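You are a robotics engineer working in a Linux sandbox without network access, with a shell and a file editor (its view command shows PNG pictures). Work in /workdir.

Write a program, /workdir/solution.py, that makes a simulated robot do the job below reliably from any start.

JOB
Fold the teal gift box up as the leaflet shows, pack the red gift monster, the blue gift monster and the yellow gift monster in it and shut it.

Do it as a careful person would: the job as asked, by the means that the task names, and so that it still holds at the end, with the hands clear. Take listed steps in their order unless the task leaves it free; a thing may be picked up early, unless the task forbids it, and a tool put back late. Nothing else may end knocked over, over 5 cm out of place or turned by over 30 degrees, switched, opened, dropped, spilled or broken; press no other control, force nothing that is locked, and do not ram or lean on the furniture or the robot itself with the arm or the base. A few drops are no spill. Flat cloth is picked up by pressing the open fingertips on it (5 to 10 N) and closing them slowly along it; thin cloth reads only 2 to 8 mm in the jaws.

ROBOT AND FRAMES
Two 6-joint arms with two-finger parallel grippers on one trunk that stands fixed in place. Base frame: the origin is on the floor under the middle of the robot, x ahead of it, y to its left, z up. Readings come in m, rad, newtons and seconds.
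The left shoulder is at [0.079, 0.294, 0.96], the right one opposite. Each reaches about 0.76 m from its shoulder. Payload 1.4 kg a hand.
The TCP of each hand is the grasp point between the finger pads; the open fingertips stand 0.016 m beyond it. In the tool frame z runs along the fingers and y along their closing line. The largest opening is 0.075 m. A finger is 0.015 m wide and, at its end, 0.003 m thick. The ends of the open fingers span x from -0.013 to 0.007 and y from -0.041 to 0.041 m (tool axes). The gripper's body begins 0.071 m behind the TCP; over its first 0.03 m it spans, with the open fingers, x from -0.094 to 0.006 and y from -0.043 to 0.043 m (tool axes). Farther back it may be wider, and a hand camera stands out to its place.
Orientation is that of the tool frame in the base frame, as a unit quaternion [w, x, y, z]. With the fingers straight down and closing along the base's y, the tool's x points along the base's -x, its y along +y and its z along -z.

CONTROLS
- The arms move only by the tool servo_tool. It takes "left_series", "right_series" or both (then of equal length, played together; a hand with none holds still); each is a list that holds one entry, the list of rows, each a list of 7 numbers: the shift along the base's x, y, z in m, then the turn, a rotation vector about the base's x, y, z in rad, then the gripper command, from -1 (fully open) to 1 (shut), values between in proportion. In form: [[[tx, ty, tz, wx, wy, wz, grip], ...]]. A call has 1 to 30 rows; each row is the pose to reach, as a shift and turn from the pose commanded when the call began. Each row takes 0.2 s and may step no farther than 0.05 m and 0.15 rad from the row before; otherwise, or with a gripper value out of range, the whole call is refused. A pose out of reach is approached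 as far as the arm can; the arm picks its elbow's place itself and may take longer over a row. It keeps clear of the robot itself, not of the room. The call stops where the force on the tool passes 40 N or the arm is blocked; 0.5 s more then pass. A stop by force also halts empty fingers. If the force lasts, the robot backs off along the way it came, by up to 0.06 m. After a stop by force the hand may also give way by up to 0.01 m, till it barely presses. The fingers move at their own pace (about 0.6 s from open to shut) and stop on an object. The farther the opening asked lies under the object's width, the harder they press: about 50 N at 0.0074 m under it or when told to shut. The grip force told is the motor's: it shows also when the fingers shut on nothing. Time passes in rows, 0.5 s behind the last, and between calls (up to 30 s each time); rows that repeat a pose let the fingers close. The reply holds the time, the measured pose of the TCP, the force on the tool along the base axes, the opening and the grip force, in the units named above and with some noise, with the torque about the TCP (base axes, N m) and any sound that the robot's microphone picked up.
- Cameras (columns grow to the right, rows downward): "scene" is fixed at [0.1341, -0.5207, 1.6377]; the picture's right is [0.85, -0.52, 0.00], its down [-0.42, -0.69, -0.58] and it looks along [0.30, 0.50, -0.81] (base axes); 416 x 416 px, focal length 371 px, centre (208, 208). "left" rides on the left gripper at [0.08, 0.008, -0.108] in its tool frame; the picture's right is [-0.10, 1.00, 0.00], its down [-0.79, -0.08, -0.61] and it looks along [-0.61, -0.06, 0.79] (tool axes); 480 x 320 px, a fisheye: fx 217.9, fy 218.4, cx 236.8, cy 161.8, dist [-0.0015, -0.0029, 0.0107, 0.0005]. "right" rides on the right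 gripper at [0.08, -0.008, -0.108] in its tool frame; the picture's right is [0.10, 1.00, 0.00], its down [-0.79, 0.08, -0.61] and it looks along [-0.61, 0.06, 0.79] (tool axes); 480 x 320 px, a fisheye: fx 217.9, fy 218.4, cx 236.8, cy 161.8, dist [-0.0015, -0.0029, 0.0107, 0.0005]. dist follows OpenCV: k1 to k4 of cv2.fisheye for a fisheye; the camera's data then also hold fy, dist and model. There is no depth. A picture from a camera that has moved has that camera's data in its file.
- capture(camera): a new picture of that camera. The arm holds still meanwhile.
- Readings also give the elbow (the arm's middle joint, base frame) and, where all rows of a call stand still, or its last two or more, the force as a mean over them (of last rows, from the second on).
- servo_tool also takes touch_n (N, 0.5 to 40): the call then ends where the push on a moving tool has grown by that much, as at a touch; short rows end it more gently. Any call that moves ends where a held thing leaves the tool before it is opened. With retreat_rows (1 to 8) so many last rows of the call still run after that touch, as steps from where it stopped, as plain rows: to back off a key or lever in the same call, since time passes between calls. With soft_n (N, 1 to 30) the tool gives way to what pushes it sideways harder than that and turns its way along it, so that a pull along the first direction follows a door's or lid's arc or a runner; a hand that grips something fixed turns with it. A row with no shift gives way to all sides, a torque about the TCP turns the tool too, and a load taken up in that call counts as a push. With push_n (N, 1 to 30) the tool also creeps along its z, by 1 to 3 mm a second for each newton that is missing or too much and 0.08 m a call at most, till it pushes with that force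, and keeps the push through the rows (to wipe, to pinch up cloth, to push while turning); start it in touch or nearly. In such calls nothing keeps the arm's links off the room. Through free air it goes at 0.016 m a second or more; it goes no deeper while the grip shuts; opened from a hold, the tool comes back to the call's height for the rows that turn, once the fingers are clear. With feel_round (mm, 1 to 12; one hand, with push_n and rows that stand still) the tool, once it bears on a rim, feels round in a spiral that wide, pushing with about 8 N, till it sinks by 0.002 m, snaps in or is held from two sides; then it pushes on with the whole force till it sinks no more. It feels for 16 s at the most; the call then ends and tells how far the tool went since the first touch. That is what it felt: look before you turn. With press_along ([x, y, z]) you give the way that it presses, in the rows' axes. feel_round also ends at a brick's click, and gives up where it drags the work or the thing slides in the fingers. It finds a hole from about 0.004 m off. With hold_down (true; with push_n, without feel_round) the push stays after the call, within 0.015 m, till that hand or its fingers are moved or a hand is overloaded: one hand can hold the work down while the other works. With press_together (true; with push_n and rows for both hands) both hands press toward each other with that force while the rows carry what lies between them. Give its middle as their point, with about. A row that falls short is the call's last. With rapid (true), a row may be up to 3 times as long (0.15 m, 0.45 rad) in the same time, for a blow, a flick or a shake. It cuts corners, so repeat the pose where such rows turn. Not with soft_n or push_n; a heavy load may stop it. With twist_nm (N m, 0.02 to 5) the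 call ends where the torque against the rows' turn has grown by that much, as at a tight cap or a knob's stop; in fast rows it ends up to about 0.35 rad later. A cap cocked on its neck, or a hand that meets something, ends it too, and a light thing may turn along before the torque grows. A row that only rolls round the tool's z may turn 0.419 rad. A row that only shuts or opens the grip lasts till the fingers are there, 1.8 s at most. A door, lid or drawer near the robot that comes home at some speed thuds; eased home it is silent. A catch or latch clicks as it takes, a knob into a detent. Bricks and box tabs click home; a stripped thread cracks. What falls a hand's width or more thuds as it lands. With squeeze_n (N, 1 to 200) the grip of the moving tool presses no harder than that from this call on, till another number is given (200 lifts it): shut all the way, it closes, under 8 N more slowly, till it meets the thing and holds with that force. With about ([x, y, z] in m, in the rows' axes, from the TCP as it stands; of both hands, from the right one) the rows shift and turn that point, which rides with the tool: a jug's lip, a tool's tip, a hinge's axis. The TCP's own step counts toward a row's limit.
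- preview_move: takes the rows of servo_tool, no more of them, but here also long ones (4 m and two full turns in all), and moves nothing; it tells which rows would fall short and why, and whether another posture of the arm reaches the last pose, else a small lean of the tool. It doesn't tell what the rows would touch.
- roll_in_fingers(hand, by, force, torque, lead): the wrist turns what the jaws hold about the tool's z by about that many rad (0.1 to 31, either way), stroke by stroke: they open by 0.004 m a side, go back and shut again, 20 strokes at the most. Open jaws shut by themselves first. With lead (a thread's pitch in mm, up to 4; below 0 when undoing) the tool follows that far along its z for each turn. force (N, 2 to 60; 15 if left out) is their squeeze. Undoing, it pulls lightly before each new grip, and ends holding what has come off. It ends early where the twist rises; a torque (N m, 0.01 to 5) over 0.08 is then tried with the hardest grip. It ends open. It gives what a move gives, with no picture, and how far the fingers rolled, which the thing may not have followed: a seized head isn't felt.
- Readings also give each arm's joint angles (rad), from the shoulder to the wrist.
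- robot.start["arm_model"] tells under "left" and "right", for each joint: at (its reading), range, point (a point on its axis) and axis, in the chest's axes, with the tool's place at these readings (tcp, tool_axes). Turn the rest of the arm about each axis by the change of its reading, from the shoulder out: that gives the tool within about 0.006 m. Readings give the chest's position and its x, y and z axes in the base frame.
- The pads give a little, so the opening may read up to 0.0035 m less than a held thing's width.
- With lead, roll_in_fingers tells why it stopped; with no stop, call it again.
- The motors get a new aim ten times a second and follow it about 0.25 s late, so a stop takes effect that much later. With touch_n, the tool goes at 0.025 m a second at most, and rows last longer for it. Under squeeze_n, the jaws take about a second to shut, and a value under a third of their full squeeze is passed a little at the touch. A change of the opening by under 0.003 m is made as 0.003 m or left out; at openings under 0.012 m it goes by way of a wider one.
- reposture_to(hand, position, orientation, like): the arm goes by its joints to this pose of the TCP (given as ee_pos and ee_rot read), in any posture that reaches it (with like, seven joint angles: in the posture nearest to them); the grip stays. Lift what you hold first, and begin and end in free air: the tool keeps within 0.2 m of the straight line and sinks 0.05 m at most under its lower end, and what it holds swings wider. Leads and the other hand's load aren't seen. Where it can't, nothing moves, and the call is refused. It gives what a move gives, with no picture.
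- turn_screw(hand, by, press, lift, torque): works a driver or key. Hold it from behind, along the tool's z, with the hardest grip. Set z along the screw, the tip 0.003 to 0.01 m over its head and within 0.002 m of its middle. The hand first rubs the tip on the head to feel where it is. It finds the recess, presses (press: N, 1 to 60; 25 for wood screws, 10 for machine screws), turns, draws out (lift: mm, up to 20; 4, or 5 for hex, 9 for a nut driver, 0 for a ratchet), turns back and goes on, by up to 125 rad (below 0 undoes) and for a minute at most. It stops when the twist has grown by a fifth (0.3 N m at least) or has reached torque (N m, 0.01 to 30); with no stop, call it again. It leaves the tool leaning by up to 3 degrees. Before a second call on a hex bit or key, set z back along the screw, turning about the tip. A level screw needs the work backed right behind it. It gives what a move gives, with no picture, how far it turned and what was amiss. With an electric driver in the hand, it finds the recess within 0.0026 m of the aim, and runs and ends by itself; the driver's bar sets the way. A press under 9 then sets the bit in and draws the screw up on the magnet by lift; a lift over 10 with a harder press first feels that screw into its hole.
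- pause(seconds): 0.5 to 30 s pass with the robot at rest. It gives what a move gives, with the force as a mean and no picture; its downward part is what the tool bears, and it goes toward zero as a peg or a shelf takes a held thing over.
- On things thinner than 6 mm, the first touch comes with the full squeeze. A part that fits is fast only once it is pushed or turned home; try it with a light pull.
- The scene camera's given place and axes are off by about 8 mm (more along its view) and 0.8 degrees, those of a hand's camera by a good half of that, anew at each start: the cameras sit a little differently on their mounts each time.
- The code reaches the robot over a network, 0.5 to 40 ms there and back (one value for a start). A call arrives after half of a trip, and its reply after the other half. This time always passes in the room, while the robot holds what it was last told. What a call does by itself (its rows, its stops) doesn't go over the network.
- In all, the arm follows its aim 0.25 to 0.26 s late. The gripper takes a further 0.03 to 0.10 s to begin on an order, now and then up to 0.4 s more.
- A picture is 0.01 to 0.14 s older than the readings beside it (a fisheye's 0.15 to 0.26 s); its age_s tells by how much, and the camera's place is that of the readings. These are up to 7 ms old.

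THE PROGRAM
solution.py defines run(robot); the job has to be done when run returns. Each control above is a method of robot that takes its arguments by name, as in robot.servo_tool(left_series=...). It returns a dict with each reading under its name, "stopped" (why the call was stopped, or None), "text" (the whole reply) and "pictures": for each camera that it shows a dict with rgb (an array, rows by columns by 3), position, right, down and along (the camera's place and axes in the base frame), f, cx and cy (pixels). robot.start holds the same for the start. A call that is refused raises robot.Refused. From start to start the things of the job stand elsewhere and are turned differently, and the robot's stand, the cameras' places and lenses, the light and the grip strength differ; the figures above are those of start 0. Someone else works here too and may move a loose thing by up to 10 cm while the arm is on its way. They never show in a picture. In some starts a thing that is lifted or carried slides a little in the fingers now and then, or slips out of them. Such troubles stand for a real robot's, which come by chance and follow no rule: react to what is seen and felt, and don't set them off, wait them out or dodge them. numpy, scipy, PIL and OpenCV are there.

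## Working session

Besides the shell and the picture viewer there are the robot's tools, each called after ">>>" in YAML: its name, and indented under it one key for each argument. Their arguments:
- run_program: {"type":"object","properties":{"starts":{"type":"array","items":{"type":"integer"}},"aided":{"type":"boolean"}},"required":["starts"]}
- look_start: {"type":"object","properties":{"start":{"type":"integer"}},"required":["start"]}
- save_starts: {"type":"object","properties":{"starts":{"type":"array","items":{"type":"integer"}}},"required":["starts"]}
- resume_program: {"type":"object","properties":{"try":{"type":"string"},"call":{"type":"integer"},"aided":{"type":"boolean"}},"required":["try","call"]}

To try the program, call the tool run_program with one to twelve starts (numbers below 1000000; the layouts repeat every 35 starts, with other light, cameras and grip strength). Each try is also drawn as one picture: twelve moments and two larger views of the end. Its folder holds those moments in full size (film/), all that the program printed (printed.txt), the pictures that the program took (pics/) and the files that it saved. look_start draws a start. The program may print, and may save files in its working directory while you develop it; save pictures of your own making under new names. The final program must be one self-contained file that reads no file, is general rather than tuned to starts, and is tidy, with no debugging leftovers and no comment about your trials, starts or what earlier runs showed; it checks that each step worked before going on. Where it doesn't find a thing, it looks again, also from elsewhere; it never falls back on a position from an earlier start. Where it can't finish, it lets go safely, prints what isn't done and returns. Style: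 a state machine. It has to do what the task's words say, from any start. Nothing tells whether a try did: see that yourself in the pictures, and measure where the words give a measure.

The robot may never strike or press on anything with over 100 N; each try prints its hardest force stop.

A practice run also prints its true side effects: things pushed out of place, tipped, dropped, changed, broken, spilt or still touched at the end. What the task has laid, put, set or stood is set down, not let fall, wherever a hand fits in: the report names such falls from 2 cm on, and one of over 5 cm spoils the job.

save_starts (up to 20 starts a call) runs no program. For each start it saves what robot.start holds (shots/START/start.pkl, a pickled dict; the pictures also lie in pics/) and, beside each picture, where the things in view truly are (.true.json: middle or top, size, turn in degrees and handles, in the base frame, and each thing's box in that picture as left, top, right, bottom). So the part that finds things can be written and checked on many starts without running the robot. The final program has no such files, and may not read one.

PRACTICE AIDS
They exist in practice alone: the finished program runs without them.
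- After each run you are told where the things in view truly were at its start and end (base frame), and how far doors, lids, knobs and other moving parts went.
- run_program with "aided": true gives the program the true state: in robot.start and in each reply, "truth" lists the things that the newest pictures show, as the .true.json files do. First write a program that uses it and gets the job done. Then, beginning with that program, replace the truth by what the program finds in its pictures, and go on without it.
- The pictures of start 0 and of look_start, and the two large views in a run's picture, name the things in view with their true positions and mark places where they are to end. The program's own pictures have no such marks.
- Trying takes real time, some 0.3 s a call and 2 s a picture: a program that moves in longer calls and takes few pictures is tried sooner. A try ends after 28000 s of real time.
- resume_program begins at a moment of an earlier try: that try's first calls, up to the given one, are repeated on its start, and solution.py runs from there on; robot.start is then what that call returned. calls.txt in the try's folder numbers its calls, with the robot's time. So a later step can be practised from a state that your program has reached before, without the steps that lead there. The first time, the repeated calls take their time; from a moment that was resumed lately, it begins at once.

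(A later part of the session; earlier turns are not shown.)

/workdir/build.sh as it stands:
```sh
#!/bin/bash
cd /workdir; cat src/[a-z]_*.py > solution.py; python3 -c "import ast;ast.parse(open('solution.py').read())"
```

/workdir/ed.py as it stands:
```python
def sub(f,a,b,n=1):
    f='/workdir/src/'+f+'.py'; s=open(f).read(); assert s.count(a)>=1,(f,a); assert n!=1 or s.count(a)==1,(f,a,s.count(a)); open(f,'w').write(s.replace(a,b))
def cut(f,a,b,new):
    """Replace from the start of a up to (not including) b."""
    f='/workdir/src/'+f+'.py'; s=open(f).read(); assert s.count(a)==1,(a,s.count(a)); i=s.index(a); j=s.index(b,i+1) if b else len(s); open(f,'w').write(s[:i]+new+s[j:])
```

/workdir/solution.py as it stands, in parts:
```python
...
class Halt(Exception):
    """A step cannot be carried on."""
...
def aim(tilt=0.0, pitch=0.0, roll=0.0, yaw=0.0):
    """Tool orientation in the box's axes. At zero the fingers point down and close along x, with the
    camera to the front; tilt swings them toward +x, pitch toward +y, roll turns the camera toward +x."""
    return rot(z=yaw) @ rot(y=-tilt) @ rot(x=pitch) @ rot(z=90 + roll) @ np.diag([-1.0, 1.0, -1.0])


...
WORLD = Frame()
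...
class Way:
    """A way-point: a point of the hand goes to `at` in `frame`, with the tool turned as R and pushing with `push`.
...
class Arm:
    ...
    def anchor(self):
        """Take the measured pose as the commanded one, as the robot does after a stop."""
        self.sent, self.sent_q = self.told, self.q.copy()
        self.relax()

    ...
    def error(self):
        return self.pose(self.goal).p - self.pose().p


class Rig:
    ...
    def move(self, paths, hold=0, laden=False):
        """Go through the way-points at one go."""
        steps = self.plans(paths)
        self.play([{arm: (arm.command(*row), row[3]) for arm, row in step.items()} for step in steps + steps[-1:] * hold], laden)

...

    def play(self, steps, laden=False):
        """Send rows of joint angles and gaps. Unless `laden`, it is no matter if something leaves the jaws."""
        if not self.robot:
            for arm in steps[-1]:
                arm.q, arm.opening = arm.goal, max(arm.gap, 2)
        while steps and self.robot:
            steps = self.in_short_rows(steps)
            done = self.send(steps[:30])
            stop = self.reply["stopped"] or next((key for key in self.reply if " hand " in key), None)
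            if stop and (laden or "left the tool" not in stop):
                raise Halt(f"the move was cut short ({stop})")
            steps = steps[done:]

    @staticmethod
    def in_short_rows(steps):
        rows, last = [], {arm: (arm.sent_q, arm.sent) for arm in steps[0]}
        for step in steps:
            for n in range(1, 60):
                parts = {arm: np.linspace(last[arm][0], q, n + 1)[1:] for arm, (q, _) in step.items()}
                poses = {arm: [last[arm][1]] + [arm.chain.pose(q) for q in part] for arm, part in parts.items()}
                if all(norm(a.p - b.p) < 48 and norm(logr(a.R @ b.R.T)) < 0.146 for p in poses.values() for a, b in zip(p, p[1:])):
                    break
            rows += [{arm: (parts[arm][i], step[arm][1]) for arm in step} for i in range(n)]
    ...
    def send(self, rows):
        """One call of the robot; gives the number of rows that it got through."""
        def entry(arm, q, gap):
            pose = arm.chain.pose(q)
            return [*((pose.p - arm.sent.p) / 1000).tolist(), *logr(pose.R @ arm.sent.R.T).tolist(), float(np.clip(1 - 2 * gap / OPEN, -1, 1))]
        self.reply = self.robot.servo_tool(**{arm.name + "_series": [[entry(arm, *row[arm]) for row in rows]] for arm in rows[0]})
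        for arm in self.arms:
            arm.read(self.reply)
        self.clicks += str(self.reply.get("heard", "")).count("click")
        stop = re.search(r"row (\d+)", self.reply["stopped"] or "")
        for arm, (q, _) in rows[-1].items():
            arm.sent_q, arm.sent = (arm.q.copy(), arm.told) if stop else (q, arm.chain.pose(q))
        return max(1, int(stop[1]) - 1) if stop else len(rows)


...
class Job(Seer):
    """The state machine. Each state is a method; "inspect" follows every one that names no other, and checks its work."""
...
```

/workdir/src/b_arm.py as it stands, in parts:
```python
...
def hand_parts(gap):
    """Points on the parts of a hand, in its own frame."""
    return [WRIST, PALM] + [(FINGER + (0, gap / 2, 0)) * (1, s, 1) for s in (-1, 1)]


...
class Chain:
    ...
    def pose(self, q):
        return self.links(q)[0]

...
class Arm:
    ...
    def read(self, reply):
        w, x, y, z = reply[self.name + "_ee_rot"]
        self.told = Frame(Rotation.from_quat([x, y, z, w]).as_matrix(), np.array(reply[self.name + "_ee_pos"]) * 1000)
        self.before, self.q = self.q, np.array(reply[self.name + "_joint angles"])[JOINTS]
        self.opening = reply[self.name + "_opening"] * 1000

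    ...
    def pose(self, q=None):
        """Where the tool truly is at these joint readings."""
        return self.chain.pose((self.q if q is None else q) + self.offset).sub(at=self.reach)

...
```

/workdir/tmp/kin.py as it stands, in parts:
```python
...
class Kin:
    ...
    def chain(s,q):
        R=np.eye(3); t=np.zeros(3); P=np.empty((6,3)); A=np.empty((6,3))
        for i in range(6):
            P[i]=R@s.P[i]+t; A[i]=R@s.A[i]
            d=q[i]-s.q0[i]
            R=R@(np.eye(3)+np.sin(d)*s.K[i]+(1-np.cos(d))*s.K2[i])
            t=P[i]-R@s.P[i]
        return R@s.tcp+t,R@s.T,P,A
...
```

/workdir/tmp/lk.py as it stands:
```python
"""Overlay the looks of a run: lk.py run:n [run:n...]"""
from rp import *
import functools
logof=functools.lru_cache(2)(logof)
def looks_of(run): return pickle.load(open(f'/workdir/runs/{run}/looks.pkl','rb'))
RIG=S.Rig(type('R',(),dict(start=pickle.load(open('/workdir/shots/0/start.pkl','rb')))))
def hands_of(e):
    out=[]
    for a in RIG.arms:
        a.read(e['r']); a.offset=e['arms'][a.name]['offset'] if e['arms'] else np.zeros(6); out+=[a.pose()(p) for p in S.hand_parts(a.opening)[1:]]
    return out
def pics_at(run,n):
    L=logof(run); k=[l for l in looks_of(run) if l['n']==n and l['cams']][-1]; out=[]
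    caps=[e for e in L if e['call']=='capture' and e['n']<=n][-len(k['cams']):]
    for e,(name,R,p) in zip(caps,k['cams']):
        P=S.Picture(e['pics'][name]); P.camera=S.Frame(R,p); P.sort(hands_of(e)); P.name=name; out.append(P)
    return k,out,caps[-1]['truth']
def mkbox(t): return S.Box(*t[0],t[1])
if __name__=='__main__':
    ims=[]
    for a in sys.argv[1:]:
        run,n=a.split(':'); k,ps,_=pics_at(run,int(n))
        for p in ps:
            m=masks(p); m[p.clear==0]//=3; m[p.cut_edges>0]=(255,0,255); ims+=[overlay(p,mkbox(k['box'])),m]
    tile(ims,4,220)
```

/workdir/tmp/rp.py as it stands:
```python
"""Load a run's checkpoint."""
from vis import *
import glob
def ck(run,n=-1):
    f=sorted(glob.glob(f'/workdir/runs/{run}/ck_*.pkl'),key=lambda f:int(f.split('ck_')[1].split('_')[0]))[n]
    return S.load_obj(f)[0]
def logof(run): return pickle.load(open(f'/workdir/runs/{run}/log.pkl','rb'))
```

```bash
cd /workdir/tmp; cat > sy.py <<'E'
from lk import *
run,a,b=sys.argv[1],int(sys.argv[2]),int(sys.argv[3])
for e in logof(run):
    if a<=e['n']<=b and e['call']!='capture':
        o=[]
        for arm in RIG.arms:
            arm.read(e['r']); s=arm.chain.pose(e['arms'][arm.name]['sent']); o.append(f"{arm.name[0]} told {arm.told.p.round()} F {np.round(e['r'][arm.name+'_wrist_force'])} prev-sent {s.p.round()}")
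        print(e['n'],*o,(e['r']['stopped'] or '')[:60])
E
python3 sy.py 079_start4 132 146; python3 sy.py 079_start7 253 260; python3 sy.py 079_start26 28 34;  python3 sy.py 079_start18 36 42; python3 - <<'E'
from lk import *
for r,n in ('079_start4',135),('079_start7',256),('079_start26',30),('079_start18',38):
    e=[e for e in logof(r) if e['n']==n][0]; t=e['r']['text']; print({k:v for k,v in e['r'].items() if ' hand ' in k or k=='stopped'})
E
```

```text
132 l told [264. 286. 780.] F [ 0. -0.  1.] prev-sent [270. 287. 828.] r told [397. 113. 759.] F [-2. -5. 19.] prev-sent [407. 121. 817.] 
133 l told [280. 217. 781.] F [-3. -0.  1.] prev-sent [261. 286. 772.] r told [396. 113. 759.] F [-2. -4. 19.] prev-sent [354.  56. 675.] 
134 l told [334. 222. 782.] F [-3.  0.  0.] prev-sent [287. 219. 779.] r told [396. 113. 759.] F [-2. -3. 20.] prev-sent [354.  56. 675.] 
135 l told [333. 227. 776.] F [-1. -0.  3.] prev-sent [334. 225. 778.] r told [400. 114. 764.] F [-1. -2.  6.] prev-sent [354.  56. 675.] stopped in row 6 (left hand): the held thing left the tool; 
136 l told [333. 227. 776.] F [-4.  2.  2.] prev-sent [333. 227. 776.] r told [400. 115. 765.] F [-1. -2.  4.] prev-sent [354.  56. 675.] 
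137 l told [343. 196. 833.] F [-0. -0. -1.] prev-sent [334. 224. 774.] r told [400. 115. 765.] F [-0. -0.  2.] prev-sent [354.  56. 675.] 
138 l told [339. 197. 833.] F [-0.  0. -1.] prev-sent [343. 197. 844.] r told [458. 178. 935.] F [-0.  0. -0.] prev-sent [354.  56. 675.] 
139 l told [317. 272. 935.] F [ 0. -1. -2.] prev-sent [343. 197. 844.] r told [ 352.   56. 1017.] F [1. 1. 0.] prev-sent [406. 121. 860.] 
142 l told [479. 312. 822.] F [-5. -0.  0.] prev-sent [318. 270. 946.] r told [448. 174. 903.] F [-3. -3.  0.] prev-sent [305.  -8. 930.] 
145 l told [485. 313. 772.] F [1. 0. 1.] prev-sent [486. 312. 818.] r told [406. 128. 778.] F [1. 1. 1.] prev-sent [405. 126. 818.] 
146 l told [484. 236. 774.] F [ 4.  1. -0.] prev-sent [482. 312. 759.] r told [406. 127. 777.] F [-0. -1.  2.] prev-sent [357.  60. 675.] 
254 l told [574. 178. 758.] F [ 1.  2. 15.] prev-sent [573. 179. 809.] r told [576.  39. 795.] F [-5. -2.  2.] prev-sent [583.   7. 818.] 
255 l told [574. 178. 758.] F [ 2.  0. 15.] prev-sent [547. 192. 699.] r told [583. 102. 792.] F [-3. -4.  5.] prev-sent [582.  41. 787.] 
256 l told [574. 178. 763.] F [-3.  1.  4.] prev-sent [547. 192. 699.] r told [588. 103. 793.] F [-5. -4.  3.] prev-sent [546. 102. 744.] stopped in row 6 (right hand): the arm was blocked (hand on 
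257 l told [604. 168. 814.] F [ 1. -0.  0.] prev-sent [547. 192. 699.] r told [592. 107. 805.] F [-5. -5.  3.] prev-sent [588. 103. 793.] 
258 l told [617. 180. 900.] F [ 1. -1.  2.] prev-sent [574. 178. 763.] r told [566.  80. 825.] F [4. 3. 0.] prev-sent [588. 103. 793.] 
259 l told [602. 181. 928.] F [-4. -0. -0.] prev-sent [575. 194. 840.] r told [575.  83. 882.] F [3. 2. 1.] prev-sent [577.  80. 859.] 
29 l told [419. 136. 929.] F [3. 0. 0.] prev-sent [420. 134. 940.] r told [ 328. -277.  957.] F [3. 0. 0.] prev-sent [ 402. -137.  916.] 
30 l told [ 355. -163.  818.] F [-3.  6. -0.] prev-sent [420. 134. 940.] r told [ 326. -279.  957.] F [3. 1. 1.] prev-sent [ 319. -285.  959.] 
31 l told [ 360. -140.  808.] F [ 3. -3. -1.] prev-sent [ 354. -179.  803.] r told [ 326. -279.  957.] F [2. 2. 1.] prev-sent [ 319. -285.  959.] 
32 l told [ 354. -132.  891.] F [ 2. -3. -0.] prev-sent [ 355. -163.  819.] r told [ 326. -279.  957.] F [3. 0. 1.] prev-sent [ 319. -285.  959.] 
33 l told [ 351. -126.  983.] F [-2.  4. -2.] prev-sent [ 344. -141.  881.] r told [ 326. -279.  957.] F [2. 0. 1.] prev-sent [ 319. -285.  959.] 
34 l told [393. 173. 938.] F [-1.  0.  0.] prev-sent [ 342. -138.  963.] r told [ 371. -128.  925.] F [ 1. -0.  0.] prev-sent [ 319. -285.  959.] 
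38 l told [332. 364. 821.] F [ 1.  1. -2.] prev-sent [382. 322. 934.] r told [349.  12. 789.] F [-2. -0. -1.] prev-sent [381.  65. 923.] stopped in row 8 (right hand): the force on the tool passed 
39 l told [381. 349. 882.] F [2. 1. 1.] prev-sent [332. 364. 822.] r told [426.  32. 870.] F [-3. -4. -1.] prev-sent [349.  11. 788.] 
42 l told [391. 312. 878.] F [-3. -0. -1.] prev-sent [379. 349. 878.] r told [427.  64. 863.] F [5. 5. 1.] prev-sent [428.  33. 866.] 
{'stopped': 'stopped in row 6 (left hand): the held thing left the tool; the commanded pose is now the measured one'}
{'stopped': 'stopped in row 6 (right hand): the arm was blocked (hand on something outside); the commanded pose is now the measured one'}
{'stopped': None, 'left hand out of reach, approached as far as the arm can': 'row 9 (row 9: the arm would meet the other arm; short by 0.021 m and 0.07 rad)'}
{'stopped': 'stopped in row 8 (right hand): the force on the tool passed its limit at 40 N (the readings are from after the stop); the commanded pose is now the measured one'}
```

```bash
cd /workdir/tmp; python3 - <<'E'
from lk import *
L=logof('079_start18')
for n in 34,38,39:
  e=[e for e in L if e['n']==n][0]
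  for arm in RIG.arms:
    arm.read(e['r']); P=arm.told(np.vstack(S.hand_parts(75))); g=arm.chain.pose(e['arms'][arm.name]['goal'])
    print(n,arm.name,arm.told.p.round(),'z-axis',arm.told.R[:,2].round(2),'lowest',P[P[:,2].argmin()].round(),'minx',P[P[:,0].argmin()].round(),'q',arm.q.round(2),'goal',g.p.round(),e['arms'][arm.name]['goal'].round(2))
E
grep -v READY ../runs/079_start18/out.txt | sed -n '1,50p' | cut -c1-190; sed -n 38,39p ../runs/079_start18/calls.txt | cut -c1-1200
```

```text
34 left [255. 233. 839.] z-axis [-0.39  0.13 -0.91] lowest [262. 272. 824.] minx [205. 232. 972.] q [ 0.33  0.48  1.98  1.1   1.57 -0.01] goal [245. 236. 843.] [ 0.33  0.48  1.99  1.13  1.56 -0.02]
34 right [ 328. -266.  954.] z-axis [ 0.02 -0.02 -1.  ] lowest [ 330. -227.  937.] minx [ 229. -279. 1080.] q [0.12 0.15 1.77 1.21 1.6  0.14] goal [ 333. -266.  953.] [0.12 0.16 1.76 1.2  1.59 0.14]
38 left [332. 364. 821.] z-axis [ 0.2  -0.77 -0.6 ] lowest [330. 375. 780.] minx [211. 451. 882.] q [-0.62  0.72  1.83  1.04  0.73 -0.6 ] goal [337. 371. 824.] [-0.64  0.71  1.83  1.04  0.71 -0.65]
38 right [349.  12. 789.] z-axis [ 0.49  0.62 -0.61] lowest [354.  -5. 750.] minx [201. -41. 826.] q [ 0.66  0.56  2.45 -0.77  1.38  1.06] goal [364.  18. 807.] [ 0.66  0.57  2.47 -0.93  1.4   1.08]
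39 left [381. 349. 882.] z-axis [-0.07 -0.29 -0.96] lowest [419. 349. 863.] minx [325. 368. 946.] q [-0.16  0.36  1.78  1.13  1.29 -1.63] goal [379. 347. 875.] [-0.15  0.38  1.79  1.12  1.3  -1.62]
39 right [426.  32. 870.] z-axis [ 0.13  0.22 -0.97] lowest [392.  50. 854.] minx [359. -76. 969.] q [ 0.75  0.87  1.    1.02  1.49 -0.43] goal [430.  36. 879.] [ 0.73  0.88  0.95  1.05  1.45 -0.44]
== survey after call 0 t=0.0
  0 SIGHT [14.9  3.1 -0.8] 213689 0  | 
  4 SIGHT [10.   0.6 -1. ] 136160 218  | 
  8 SIGHT [11.2 -0.6 -1.7] 127229 626  | 
 12 SIGHT [11.6  0.6 -1.5] 151665 264  | 
 16 SIGHT [ 5.4 -3.6 -1.4] 140389 131  | 
table {'tray': array([500., -70.,  36.]), 'edge': np.int64(190), 'wall': np.int64(865), 'leaflet': np.int64(770)}
 19 LOOK [ 18.1 -13.8  -2.5] 131656 286  | box [415 254 741] -105 t0 
== push after call 19 t=21.0
 23 down [104 135   0] [-42. -42.  -4.] -> [ 411.  291. -111.] goal [397. 175. -73.]: L tip(124 132 9) err(1 -11 9) F(0 2 -6) g0.0 | box [415 253 742] -105 t0 
 24 pushed: L tip(65 78 9) err(-6 -6 0) F(-1 -2 -1) g0.0 | box [398 287 741] -106 t0 
 28 LOOK [ 19.7 -12.   -2.6] 135759 219  | box [397 288 742] -106 t0 
== push after call 28 t=45.1
 32 down [ -92 -135    0] [97. 30. 36.] -> [415. 175. -73.] goal [397. 175. -73.]: L tip(-104 -154 5) err(3 -3 5) F(-0 0 -3) g0.0 | box [397 288 742] -106 t0 
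 33 pushed: L tip(102 -132 6) err(2 2 1) F(2 0 -4) g0.0 | box [401 184 742] -73 t0 
 37 LOOK [ 13.9 -12.5  -2. ] 134009 254  | box [401 184 742] -73 t0 
== study after call 37 t=64.0
   ODD 38 stopped in row 8 (right hand): the force on the tool passed its limit at 40 N (the readings are from after the stop); the commanded pose is now the me
 41 SIGHT [ 14.9 -12.6  -2.8] 127502 84  | 
 44 SIGHT [ 16.8 -15.9  -2.7] 130761 269  | 
 47 SIGHT [ 17.5 -15.7  -2.5] 103719 73  | 
 50 SIGHT [ 20.4 -13.9  -2.4] 49236 68  | 
    [  43.3   -3.    -4.7 -100.8    5.1   16.3    0.4   -4.7   -3.9   -2.6    1.1    1.5]
    [-56.6  11.7   0.2  14.2 -21.4 -73.6   0.2  -2.5  -2.2  -2.6   8.4  -0.1]
    [ 0.   0.   0.   0.   0.   0.   1.7  6.3 -1.  -7.5  1.9 48.6]
    chi [[4, 2, 0], [1, 1, 0], [2, 1, 0], [3, 1, 1], [5, 1, 0], [4, 9], [1, 4], [2, 1], [5, 1]]
 50 CALIBRATED [ 17.8 -16.2  -2.6] 0 0  | 
 53 LOOK [ 15.9 -16.3  -2.6] 134681 247  | box [401 184 742] -73 t0 
== raise_sides after call 53 t=85.2
 57 push: L tip(-78 -4 12) err(23 1 8) F(3 1 -2) g75.0 R tip(121 -7 -1) err(1 -12 -4) F(-1 2 -19) g0.0 | box [402 186 742] -73 t0 
 58 scoop [-80.  18.  36.]: L tip(-44 6 43) err(31 10 12) F(2 0 -2) g75.0 | box [402 186 742] -73 t0 
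 59 scoop [-82.   9.  39.]: L tip(-46 -3 42) err(29 0 15) F(5 7 -12) g75.0 | box [402 186 742] -73 t0 
 60 scoop [-84.  12.  41.]: L tip(-47 7 50) err(27 2 17) F(4 5 -7) g75.0 | box [402 186 742] -73 t0 
 61 scoop [-98.   2.  36.]: L tip(-64 -1 54) err(15 -5 10) F(0 0 5) g75.0 | box [402 186 742] -73 t0 
 62 scoop [-106.   -1.   33.]: L tip(-79 -4 59) err(7 -7 7) F(-1 1 6) g75.0 | box [402 186 742] -73 t0 
 63 scoop [-103.   11.   32.]: L tip(-80 6 62) err(1 4 8) F(-2 -0 4) g75.0 | box [402 186 742] -73 t0 
 64 scoop [-93.  18.  29.]: L tip(-74 12 61) err(-0 10 8) F(-2 -0 3) g75.0 | box [402 186 742] -73 t0 
 65 grip: L tip(-74 6 60) err(0 4 7) F(-0 2 3) g0.0 | box [402 186 742] -73 t0 
   HALT 65 the left hand is empty
 71 LOOK [ 17.6 -15.4  -2.4] 136683 241  | box [402 185 742] -73 t0 
== raise_sides after call 71 t=109.5
 75 push: L tip(-76 -2 13) err(24 3 9) F(3 1 -3) g75.0 R tip(121 -7 -1) err(1 -11 -4) F(-3 3 -20) g0.0 | box [403 187 742] -72 t0 
 76 scoop [-79.  19.  36.]: L tip(-44 8 42) err(31 9 11) F(2 0 -1) g75.0 | box [403 187 742] -72 t0 
 77 scoop [-79.  10.  39.]: L tip(-43 -3 42) err(31 -1 15) F(5 7 -11) g75.0 | box [403 187 742] -72 t0 
 78 scoop [-81.  14.  43.]: L tip(-45 9 52) err(28 2 17) F(4 4 -6) g75.0 | box [403 187 742] -72 t0 
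 79 scoop [-95.   5.  39.]: L tip(-62 2 58) err(16 -4 13) F(1 2 3) g75.0 | box [403 187 742] -72 t0 
 80 scoop [-104.   -0.   34.]: L tip(-77 -4 60) err(8 -8 7) F(-1 0 7) g75.0 | box [403 187 742] -72 t0 
 81 scoop [-102.   14.   36.]: L tip(-78 9 65) err(1 5 11) F(-2 0 5) g75.0 | box [403 187 742] -72 t0 
 82 scoop [-92.  19.  31.]: L tip(-72 13 63) err(0 9 9) F(-2 -1 3) g75.0 | box [403 187 742] -72 t0 
 83 grip: L tip(-72 6 62) err(1 3 8) F(-1 2 3) g0.0 | box [403 187 742] -72 t0 
38 66.7 s servo_tool
39 70.7 s servo_tool
```

```bash
cd /workdir; for d in runs/078_start{4,10,13} runs/079_start{4,22,7,29}; do echo $d; grep -B4 CALIBRATED $d/out.txt | head -2; grep -E " down " $d/out.txt | tail -2 | sed 's/.*: L/L/; s/.*: R/R/' | cut -c1-50; grep -A2 " push:" $d/out.txt | cut -c1-110; done; sed -n '/== push after call 28/,$p' runs/079_start26/out.txt | grep -E "down|LOOK" | cut -c1-150
```

```text
runs/078_start4
    [ 26.8   2.6  -5.2 -41.   11.2 -17.4  -0.6  -2.7  -0.7  -3.6  -1.7   1. ]
    [-48.7  15.    2.3  26.  -39.2 -12.7  -1.3   0.5   6.4  -6.7  -5.9  -0.1]
L tip(-105 273 4) err(-2 -5 4) F(1 1 -5) g0.0 | bo
L tip(-106 269 4) err(-3 -8 4) F(1 2 -4) g0.0 | bo
 83 push: L tip(-99 -11 6) err(2 -5 2) F(7 1 -3) g75.0 R tip(119 -2 -2) err(-1 -7 -5) F(-1 1 -20) g0.0 | box [
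 84 scoop [-134.    0.   21.]: L tip(-98 -11 25) err(1 0 -2) F(7 -0 -1) g75.0 | box [420 139 748] -77 t4 RS=4
 85 scoop [-134.   -2.   22.]: L tip(-97 -12 22) err(1 -2 -1) F(7 1 -1) g75.0 | box [420 139 749] -77 t5 RS=5
runs/078_start10
    [ 51.3  -2.9   3.6 -64.3  16.9 -49.5   2.1   1.2 -10.6  -3.8  -3.5  -3.7]
    [-41.9  19.8  -3.7  43.7  17.  -21.8  -2.3   0.6   4.4  -2.9   8.5  -4.4]
L tip(105 -154 6) err(-2 -3 6) F(0 0 -5) g0.0 | bo
 50 push: L tip(-100 -9 5) err(2 -3 2) F(7 0 -2) g74.9 R tip(121 -3 -2) err(1 -8 -5) F(-0 1 -18) g0.0 | box [4
 51 scoop [-135.    2.   21.]: L tip(-99 -9 25) err(1 0 -1) F(7 -0 -1) g74.9 | box [411 150 749] -78 t5 RS=5
 52 scoop [-134.   -1.   20.]: L tip(-98 -12 20) err(1 -4 -2) F(6 1 -0) g74.9 | box [411 149 749] -78 t5 RS=5
runs/078_start13
    [-8.9 -7.2 17.6  3.7 -2.7 -8.8  2.8 -2.2 -8.2 -9.1 -1.2 -0.7]
    [-18.5   5.4   9.    2.7 -36.6  23.9  -0.7   1.5   5.2  -0.4   1.5   1.2]
L tip(157 -33 9) err(-9 -3 9) F(4 2 -8) g0.0 | box
 50 push: L tip(-100 -8 6) err(1 -3 3) F(7 0 -4) g74.9 R tip(119 -2 1) err(-0 -7 -2) F(-1 1 -20) g0.0 | box [4
 51 scoop [-135.    3.   21.]: L tip(-99 -8 25) err(1 1 -1) F(7 -0 -1) g74.9 | box [424 138 748] -85 t4 RS=4
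 52 scoop [-136.    1.   20.]: L tip(-99 -10 21) err(0 -2 -2) F(7 0 1) g74.9 | box [424 138 748] -85 t4 RS=4
runs/079_start4
    [ 27.8   3.1  -5.3 -41.7  10.7 -18.9  -0.7  -2.7  -1.1  -3.2  -1.1   1.7]
    [-46.8  16.4   3.4  24.7 -38.  -10.9  -1.4   0.7   5.5  -7.   -5.8   1. ]
L tip(-156 202 6) err(-2 -3 6) F(-0 -0 -5) g0.0 | 
L tip(-128 143 5) err(-4 -1 5) F(0 -0 -4) g0.0 | b
 83 push: L tip(-99 -10 6) err(3 -5 2) F(7 0 -3) g75.0 R tip(120 -3 -1) err(0 -8 -4) F(-2 1 -21) g0.0 | box [4
 84 scoop [-134.   -0.   20.]: L tip(-98 -11 24) err(1 -1 -2) F(6 -0 1) g75.0 | box [408 140 748] -83 t4 RS=4
 85 scoop [-133.   -2.   22.]: L tip(-97 -12 22) err(1 -2 -0) F(7 3 -4) g75.0 | box [408 140 749] -83 t5 RS=5
runs/079_start22
    [ 12.9  -8.2   4.4 -59.6  27.1  19.1  -1.6  -1.9  -3.8 -14.6   5.2  -1.1]
    [  1.4   2.    1.7 -52.   22.3 -30.6   1.8   1.6  -4.5   0.3  -3.5  -7.5]
L tip(118 143 8) err(-6 -1 8) F(1 0 -6) g0.0 | box
L tip(-127 140 7) err(-3 -5 7) F(-0 -0 -5) g0.0 | 
 65 push: L tip(-104 -8 7) err(-2 -3 3) F(8 -0 -5) g75.0 R tip(121 -0 1) err(1 -6 -1) F(-1 1 -19) g0.0 | box [
 66 scoop [-136.    1.   21.]: L tip(-100 -10 25) err(4 -1 -3) F(6 0 3) g75.0 | box [402 147 748] -81 t4 RS=4
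 67 scoop [-136.   -0.   22.]: L tip(-99 -11 23) err(4 -3 -0) F(6 2 -3) g75.0 | box [402 147 749] -81 t5 RS=5
runs/079_start7
    [ 13.3   6.    6.7  40.5  24.8  -5.3  -0.4  -3.3  -8.3 -14.7   4.9  -1.7]
    [  7.7  16.3   2.1  46.4  33.9 -43.1   5.4  -1.2  -4.5 -13.3   1.7  -5.1]
L tip(102 -149 6) err(-5 1 6) F(4 -2 -6) g0.0 | bo
L tip(-155 202 5) err(-0 -3 5) F(0 0 -4) g0.0 | bo
 59 push: L tip(-99 -8 5) err(3 -3 1) F(7 0 -2) g75.1 R tip(126 -1 -3) err(6 -6 -6) F(-1 0 -18) g0.0 | box [44
 60 scoop [-134.    3.   20.]: L tip(-98 -8 24) err(1 0 -1) F(7 -0 -1) g75.1 | box [443 142 748] -88 t4 RS=4
 61 scoop [-134.    1.   20.]: L tip(-97 -10 20) err(1 -2 -1) F(7 2 -2) g75.1 | box [443 142 748] -88 t4 RS=4
runs/079_start29
    [ 11.1  -2.2   7.2 -24.   13.3  -6.7   2.2  -1.8  -0.4 -14.1  -2.6  -4.5]
    [  8.7   1.2   5.9 -12.9  45.2 -24.8   0.9   0.8  -9.9   5.4   6.1  -4.9]
L tip(-126 140 4) err(-2 -4 4) F(0 1 -5) g0.0 | bo
L tip(-108 -156 5) err(-0 -5 5) F(0 0 -4) g0.0 | b
 68 push: L tip(-103 -7 5) err(-1 -2 2) F(7 0 -4) g74.9 R tip(123 3 2) err(3 -2 -1) F(-2 1 -20) g0.0 | box [41
 69 scoop [-138.    5.   22.]: L tip(-102 -7 25) err(1 0 -1) F(7 -0 -0) g74.9 | box [414 139 749] -85 t5 RS=4
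 70 scoop [-137.    3.   22.]: L tip(-101 -8 22) err(1 -2 0) F(7 1 -2) g74.9 | box [414 139 749] -85 t5 RS=5
 36 LOOK [-2.4  2.6  0.5] 169386 240  | box [434 -10 741] 14 t0 
 40 down [ -92 -135    0] [ 64. 147.  -5.] -> [457. 148.  10.] goal [352. 130. -93.]: L tip(-101 -131 15) err(7 19 16) F(-1 2 5) g0.0 | box [435 -14 7
 45 LOOK [-3.8  4.9  0.9] 158368 226 LS:4/0 | box [441  32 742] 12 t0 
 49 down [ -92 -135    0] [ 45. 108.  -4.] -> [459. 150.  10.] goal [352. 130. -93.]: L tip(-104 -128 13) err(4 22 13) F(-1 0 7) g0.0 | box [441  32 7
 54 LOOK [-3.7  5.   1.3] 164838 244 LS:5/0 | box [449  76 741] 10 t0 
 58 down [-86 263   0] [ 10.  -5. -11.] -> [456.  77.   1.] goal [352. 130. -93.]: L tip(-98 296 7) err(5 18 7) F(-1 -2 -8) g0.0 | box [449  76 741] 1
 63 LOOK [-2.3  3.3  0.5] 169258 247  | box [455  72 742] 7 t0 
 67 down [  92 -135    0] [-108.  146.  -30.] -> [330. 203. -23.] goal [352. 130. -93.]: L tip(110 -135 9) err(3 16 9) F(-1 1 1) g0.0 | box [455  72 7
 72 LOOK [-6.6  0.7  1. ] 152773 189  | box [311 235 742] -21 t0 
 76 down [-86 263   0] [ 24. -31. -23.] -> [315. 202. -43.] goal [352. 130. -93.]: L tip(-104 294 6) err(-2 16 6) F(-1 -2 -20) g0.0 | box [311 235 742
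 81 LOOK [-6.4  2.9  0.5] 155000 131 LS:4/0 | box [311 234 742] -21 t0 
 85 down [-86 263   0] [ 22. -27. -20.] -> [315. 206. -41.] goal [352. 130. -93.]: L tip(-104 294 6) err(-1 16 6) F(-1 -2 -20) g0.0 | box [311 234 742
 90 LOOK [-7.   2.   0.8] 154670 133 LS:4/0 | box [312 233 742] -22 t0 
 94 down [-86 263   0] [ 22. -27. -20.] -> [315. 205. -42.] goal [352. 130. -93.]: L tip(-103 293 6) err(-0 16 6) F(-1 -2 -20) g0.0 | box [312 233 742
 99 LOOK [-7.5  1.8  1.4] 153715 178 LS:5/0 LLW:5/0 | box [314 230 742] -25 t0 
```

```bash
cd /workdir; python3 - <<'E'
from ed import *
cut('b_arm','    def play(self','    @staticmethod\n    def in_short','''    def play(self, steps, laden=False):
        """Send rows of joint angles and gaps. Unless `laden`, it is no matter if something leaves the jaws."""
        if not self.robot:
            for arm in steps[-1]:
                arm.q, arm.opening = arm.goal, max(arm.gap, 2)
        held = {arm: (arm.sent_q, arm.gap) for arm in self.arms}
        while steps and self.robot:
            steps = self.in_short_rows(steps)
            steps = steps[self.send(steps[:30]):]
            stop = self.reply["stopped"] or next((key for key in self.reply if " hand " in key), None)
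            if stop and (laden or "left the tool" not in stop):
                raise Halt(f"the move was cut short ({stop})")
            if stop:
                steps = [held | step for step in steps]

''')
cut('b_arm','        stop = re.search','',"""        stop = re.search(r"row (\\d+)", self.reply["stopped"] or "")
        for arm, (q, _) in rows[-1].items():
            arm.sent_q, arm.sent = q, arm.chain.pose(q)
        for arm in self.arms if stop else ():
            arm.sent_q, arm.sent = arm.q.copy(), arm.told
        return max(1, int(stop[1]) - 1) if stop else len(rows)
""")
E
sh build.sh; cat >> solution.py <<'E'


def run(robot):
    sys.stdout = open('out.txt', 'w', buffering=1)
    job = Job(robot); L, R = job.arms
    A, B = Way(WORLD, (330, 250, 900), aim(20, 10, 0, -90)), Way(WORLD, (420, 180, 840), aim(10, 20, 20, -90))
    C = Way(WORLD, (380, 300, 960), aim(0, 0, -20, -90))
    def probe(tag):
        job.move({L: C}); job.move({L: A}); job.move({L: B}, hold=3); print(tag, L.told.p.round(1), L.q.round(4), L.error().round(1))
    probe('first'); probe('again')
    def repost(q):
        P = L.chain.pose(q); x, y, z, w = Rotation.from_matrix(P.R).as_quat()
        r = robot.reposture_to(hand='left', position=(P.p / 1000).tolist(), orientation=[w, x, y, z], like=np.insert(q, 2, 0).tolist())
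        L.read(r); print('  repost', P.p.round(1), L.told.p.round(1), q.round(3), L.q.round(3), r['time'], r['stopped'], r['text'][:200].replace('\n', ' '))
        L.sent_q, L.sent = q.copy(), P
    repost(L.sent_q); probe('after same')
    repost(L.sent_q + [0.05, -0.1, 0.05, 0, 0.1, 0.1]); probe('after other')
    r = robot.servo_tool(left_series=[[[0, 0, -0.04 * k, 0, 0, 0, 1] for k in range(1, 9)]], touch_n=8)
    L.read(r); R.read(r); print('  stop', r['stopped'], L.told.p.round(1)); L.anchor(); R.anchor()
    probe('after stop')
    repost(L.sent_q); probe('after repost')
    r = robot.servo_tool(left_series=[[[0.04 * k, 0, 0, 0, 0, 0, 1] for k in range(1, 4)]], touch_n=0.5)
    L.read(r); print('  stop', r['stopped'], L.told.p.round(1), r['time']); L.anchor()
    probe('after free stop')
E
```

```text
(no output)
```

>>> run_program:
  starts: [18]
  aided: true

```text
start 18: the program ran to its end; ended at 48 s after 26 calls; force stops 0; side effects: none; picture: runs/080_start18/film.png
truly, at the start (base frame, m): teal gift box middle [0.415, 0.254, 0.741], turned -105.0 degrees; gift monster middle [0.424, -0.103, 0.76], turned -51.0 degrees; teal gift box inside top [0.416, 0.253, 0.743], turned -105.0 degrees; gift monster middle [0.487, -0.052, 0.759], turned -51.0 degrees; gift monster middle [0.549, -0.002, 0.76], turned -51.0 degrees; teal gift box front wall middle [0.319, 0.279, 0.741], turned to -0.0 degrees (shut 90.0, open 0.0); teal gift box right front ear middle [0.289, 0.17, 0.741], turned to -0.0 degrees (shut 90.0, open 0.0); teal gift box wall top middle [0.292, 0.286, 0.741], turned to -0.0 degrees (shut 90.0, open 0.0); teal gift box inner wall middle [0.266, 0.293, 0.741], turned to 0.0 degrees (shut 90.0, open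 0.0); teal gift box right side middle [0.385, 0.144, 0.741], turned to 0.0 degrees (shut 90.0, open 0.0); teal gift box left front ear middle [0.347, 0.389, 0.741], turned to -0.0 degrees (shut 90.0, open 0.0); teal gift box left side middle [0.444, 0.363, 0.741], turned to 0.0 degrees (shut 90.0, open 0.0); teal gift box back wall middle [0.51, 0.228, 0.741], turned to -0.0 degrees (shut 90.0, open 0.0); teal gift box right back ear middle [0.48, 0.119, 0.741], turned to 0.0 degrees (shut 90.0, open 0.0); teal gift box left back ear middle [0.539, 0.338, 0.741], turned to 0.0 degrees (shut 90.0, open 0.0); orange jumper middle [0.613, -0.337, 0.769], its own corners (two of the hem, then the upper outer ends) [[0.719, -0.344, 0.744], [0.515, -0.407, 0.743], [0.559, -0.348, 0.743], [0.61, -0.286, 0.743]], the middle of its top edge [0.644, -0.391, 0.741], 17% lying open
truly, at the end (base frame, m): teal gift box middle [0.417, 0.262, 0.741], turned -106.0 degrees; gift monster middle [0.424, -0.103, 0.76], turned -51.0 degrees; teal gift box inside top [0.419, 0.261, 0.743], turned -106.0 degrees; gift monster middle [0.487, -0.052, 0.759], turned -51.0 degrees; gift monster middle [0.549, -0.002, 0.76], turned -51.0 degrees; teal gift box right side middle [0.387, 0.152, 0.742], turned to 0.1 degrees (shut 90.0, open 0.0); teal gift box right back ear middle [0.481, 0.126, 0.742], turned to 0.1 degrees (shut 90.0, open 0.0); teal gift box back wall middle [0.512, 0.235, 0.742], turned to 0.0 degrees (shut 90.0, open 0.0); teal gift box right front ear middle [0.291, 0.179, 0.742], turned to 0.1 degrees (shut 90.0, open 0.0); teal gift box front wall middle [0.322, 0.288, 0.742], turned to 0.2 degrees (shut 90.0, open 0.0); teal gift box wall top middle [0.295, 0.296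, 0.742], turned to -0.0 degrees (shut 90.0, open 0.0); teal gift box inner wall middle [0.269, 0.303, 0.742], turned to -0.0 degrees (shut 90.0, open 0.0); teal gift box right lid wing middle [0.578, 0.11, 0.742], turned to 0.1 degrees (shut 90.0, open 0.0); teal gift box left side middle [0.448, 0.371, 0.742], turned to 0.0 degrees (shut 90.0, open 0.0); teal gift box lid middle [0.602, 0.21, 0.742], turned to -0.0 degrees (shut 90.0, open 0.0); teal gift box left back ear middle [0.542, 0.345, 0.742], turned to 0.0 degrees (shut 90.0, open 0.0)
truly, parts that move: teal gift box front wall turns from 90 (shut) to 0 (open) degrees: -0 at the start, -0 to 0.2 on the way, 0.2 at the end; teal gift box right front ear turns from 90 (shut) to 0 (open) degrees: -0 at the start, -0 to 0.1 on the way, 0.1 at the end; teal gift box wall top turns from 90 (shut) to 0 (open) degrees: -0 at the start, -0 to -0 on the way, -0 at the end; teal gift box inner wall turns from 90 (shut) to 0 (open) degrees: 0 at the start, 0 to 0 on the way, -0 at the end; teal gift box right side turns from 90 (shut) to 0 (open) degrees: 0 at the start, 0 to 0.1 on the way, 0.1 at the end; teal gift box left front ear turns from 90 (shut) to 0 (open) degrees: -0 at the start, -0 to 0.2 on the way, 0.2 at the end; teal gift box left side turns from 90 (shut) to 0 (open) degrees: 0 at the start, 0 to 0 on the way, 0 at the end; teal gift box back wall turns from 90 (shut) to 0 (open) degrees: -0 at the start, -0 to -0 on the way, 0 at the end
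```

```bash
cd /workdir; cat runs/080*/out.txt; sed -n '/== front_wall after call 185/,/== front_wall after call 227/p' runs/079_start22/out.txt | cut -c1-175 | sed 's/box \[[^]]*\]//'
```

```text
first [414.6 185.  846.5] [0.208 0.319 2.03  0.426 1.482 0.606] [ 1.3 -2.7  4.3]
again [412.8 182.8 849.2] [0.215 0.309 2.032 0.435 1.487 0.611] [ 3.5 -1.2  1.9]
  repost [424.7 180.5 847.9] [412.7 182.9 848.1] [0.219 0.334 2.009 0.407 1.499 0.626] [0.215 0.314 2.03  0.435 1.487 0.611] 10.9 None time: 10.9 left_ee_pos: [0.4127, 0.1829, 0.8481] left_ee_rot: [0.149, -0.186, 0.965, -0.11] left_wrist_force: [-3.0, 1.0, -0.3] left_wrist_torque: [0.01, 0.07, -0.01] left_opening: 0.075 left_finger_f
after same [412.4 183.2 846.7] [0.213 0.318 2.032 0.431 1.482 0.611] [ 3.6 -1.2  4.6]
  repost [418.  176.1 868. ] [418.3 174.4 865.1] [0.269 0.234 2.059 0.407 1.599 0.726] [0.262 0.255 2.042 0.417 1.569 0.695] 17.5 None time: 17.5 left_ee_pos: [0.4183, 0.1744, 0.8651] left_ee_rot: [0.188, -0.21, 0.954, -0.098] left_wrist_force: [1.7, 0.5, 1.0] left_wrist_torque: [0.02, 0.03, -0.02] left_opening: 0.075 left_finger_for
after other [411.5 181.9 849.6] [0.216 0.309 2.032 0.436 1.484 0.613] [ 4.  -0.4  1.8]
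  stop stopped in row 4 (left hand): the force on the tool changed by as much as was asked; the commanded pose now lies on the row's line, as far along as the tool got [428.4 177.5 747.5]
after stop [410.8 183.9 848.5] [0.215 0.316 2.023 0.452 1.487 0.607] [ 5.  -1.7  2.8]
  repost [424.7 180.5 847.9] [414.2 183.  849.2] [0.219 0.334 2.009 0.407 1.499 0.626] [0.215 0.316 2.023 0.438 1.485 0.611] 35.0 None time: 35.0 left_ee_pos: [0.4142, 0.183, 0.8492] left_ee_rot: [0.149, -0.186, 0.965, -0.111] left_wrist_force: [-2.2, 0.9, -0.2] left_wrist_torque: [0.0, 0.06, -0.04] left_opening: 0.075 left_finger_fo
after repost [413.  183.1 847.5] [0.215 0.312 2.035 0.424 1.487 0.611] [ 2.4 -1.   3.2]
  stop stopped in row 1 (left hand): the force on the tool changed by as much as was asked; the commanded pose now lies on the row's line, as far along as the tool got [434.5 179.3 848.5] 42.2
after free stop [408.9 186.2 848.2] [0.211 0.295 2.056 0.422 1.496 0.62 ] [ 6.5 -4.5  3. ]
== front_wall after call 185 t=279.4
188 READY [13.  -1.5  0.3] 93969 1652  | 
189 ready: L tip(-13 -144 20) err(-3 -4 -3) F(-0 0 3) g75.0 R tip(26 31 5) err(1 -4 2) F(-1 1 -13) g0.0 |  -84 t0 FW=17 LS=89 LFE=92 LBE=90 RS=85 RFE=92 RBE=9
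190 first: L tip(-8 -45 83) err(2 -2 1) F(-0 4 -1) g45.6 |  -84 t0 FW=91 WT=4 IW=3 LS=89 LFE=92 LBE=90 RS=85 RFE=92 RBE=94
191 second: L tip(-15 -173 49) err(-4 -5 -3) F(0 0 2) g0.0 |  -84 t0 FW=40 LS=89 LFE=92 LBE=90 RS=85 RFE=92 RBE=94
192 upright: L tip(-8 -85 90) err(2 3 -2) F(-0 2 1) g39.4 |  -84 t0 FW=91 WT=8 IW=6 LS=89 LFE=92 LBE=90 RS=85 RFE=92 RBE=94
193 up: L tip(-8 -71 68) err(2 3 -2) F(-0 2 -2) g74.7 |  -84 t0 FW=91 WT=60 IW=13 LS=88 LFE=100 LBE=90 RS=85 RFE=97 RBE=94
194 level: L tip(-9 -73 41) err(1 -2 -5) F(-1 -1 -2) g75.0 |  -84 t0 FW=91 WT=98 IW=16 LS=91 LFE=94 LBE=90 RS=91 RFE=94 RBE=94
195 over: L tip(-10 -80 24) err(0 1 -5) F(-1 -3 -1) g65.1 |  -84 t0 FW=91 WT=99 IW=49 LS=91 LFE=92 LBE=90 RS=91 RFE=92 RBE=94
196 down: L tip(-7 -60 18) err(3 8 0) F(0 -1 -2) g23.6 |  -84 t0 FW=90 WT=97 IW=60 LS=91 LFE=91 LBE=90 RS=91 RFE=91 RBE=94
197 pinched 12 3: L tip(-7 -62 18) err(3 8 4) F(0 -1 -4) g20.1 |  -84 t0 FW=89 WT=89 IW=73 LS=91 LFE=90 LBE=90 RS=89 RFE=90 RBE=94
198 pinched 4 6: L tip(-8 -63 17) err(2 7 3) F(0 -1 -7) g19.8 |  -84 t0 FW=89 WT=88 IW=75 LS=91 LFE=90 LBE=90 RS=89 RFE=90 RBE=94
199 pinched 7.5 10: L tip(-8 -63 17) err(2 7 3) F(0 -1 -11) g19.2 |  -84 t0 FW=89 WT=86 IW=77 LS=91 LFE=90 LBE=90 RS=89 RFE=90 RBE=94
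200 pinched 11 10: L tip(-8 -63 17) err(2 7 3) F(0 -1 -11) g18.9 |  -84 t0 FW=89 WT=85 IW=79 LS=91 LFE=90 LBE=90 RS=89 RFE=90 RBE=94
201 pinched 15 5: L tip(-8 -62 17) err(2 8 3) F(0 -1 -6) g18.6 |  -84 t0 FW=89 WT=84 IW=81 LS=91 LFE=90 LBE=90 RS=89 RFE=90 RBE=94
206 LOOK [13.8 -1.4 -0.1] 91472 3 WT:59/54 IW:38/44 LFE:94/90 LBE:94/90 RFE:96/89 |  -84 t0 FW=51 WT=54 IW=44 LS=91 LFE=90 LBE=90 RS=85 RFE=89 RBE=94
== front_wall after call 206 t=318.6
209 READY [13.6 -1.2 -0.3] 82038 951 WT:59/54 IW:38/44 LFE:94/90 RFE:96/89 | 
210 ready: L tip(-13 -109 60) err(-3 -2 -2) F(1 0 0) g74.7 R tip(30 33 5) err(5 -2 2) F(-1 0 -12) g0.0 |  -84 t0 FW=48 WT=65 IW=51 LS=91 LFE=90 LBE=90 RS=86 R
211 first: L tip(-4 -23 85) err(6 18 2) F(-0 0 2) g44.6 |  -84 t0 FW=51 WT=54 IW=44 LS=91 LFE=90 LBE=90 RS=85 RFE=93 RBE=94
212 second: L tip(-14 -173 50) err(-4 -5 -2) F(0 0 0) g0.0 |  -84 t0 FW=39 WT=42 IW=34 LS=91 LFE=90 LBE=90 RS=85 RFE=93 RBE=94
213 upright: L tip(-4 -69 94) err(6 18 2) F(-0 0 1) g40.0 |  -84 t0 FW=39 WT=42 IW=34 LS=91 LFE=90 LBE=90 RS=85 RFE=93 RBE=94
214 up: L tip(-6 -60 68) err(4 14 -2) F(-0 -0 -0) g75.0 |  -84 t0 FW=40 WT=46 IW=37 LS=91 LFE=90 LBE=90 RS=85 RFE=93 RBE=94
215 level: L tip(-20 -87 32) err(-9 -15 -13) F(0 0 2) g75.0 |  -84 t0 FW=40 WT=50 IW=41 LS=91 LFE=90 LBE=90 RS=85 RFE=93 RBE=94
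216 over: L tip(-24 -104 15) err(-14 -21 -14) F(1 -1 2) g65.1 |  -84 t0 FW=40 WT=50 IW=41 LS=91 LFE=87 LBE=90 RS=85 RFE=93 RBE=94
217 down: L tip(-20 -91 17) err(-10 -21 -1) F(1 2 -5) g25.4 |  -83 t0 FW=54 WT=39 IW=37 LS=84 LFE=83 LBE=90 RS=85 RFE=93 RBE=94
218 pinched 12 3: L tip(-19 -90 19) err(-9 -18 5) F(1 2 -12) g22.6 |  -83 t0 FW=57 WT=35 IW=34 LS=84 LFE=84 LBE=90 RS=85 RFE=93 RBE=94
219 pinched 4 6: L tip(-20 -91 18) err(-9 -19 4) F(1 2 -14) g22.6 |  -83 t0 FW=57 WT=35 IW=34 LS=84 LFE=84 LBE=90 RS=85 RFE=93 RBE=94
220 pinched 7.5 10: L tip(-20 -91 19) err(-9 -19 5) F(1 2 -18) g22.6 |  -83 t0 FW=57 WT=35 IW=34 LS=84 LFE=84 LBE=90 RS=85 RFE=93 RBE=94
221 pinched 11 10: L tip(-20 -91 18) err(-9 -19 4) F(1 2 -17) g22.6 |  -83 t0 FW=57 WT=35 IW=34 LS=84 LFE=84 LBE=90 RS=85 RFE=93 RBE=94
222 pinched 15 5: L tip(-19 -90 19) err(-9 -18 5) F(1 2 -13) g22.6 |  -83 t0 FW=57 WT=35 IW=34 LS=84 LFE=84 LBE=90 RS=85 RFE=93 RBE=94
227 LOOK [14.8 -1.7 -0.2] 92411 10 LS:90/84 LFE:94/85 LBE:94/90 |  -83 t0 FW=50 WT=42 IW=35 LS=84 LFE=85 LBE=90 RS=85 RFE=93 RBE=94
== front_wall after call 227 t=357.9
```

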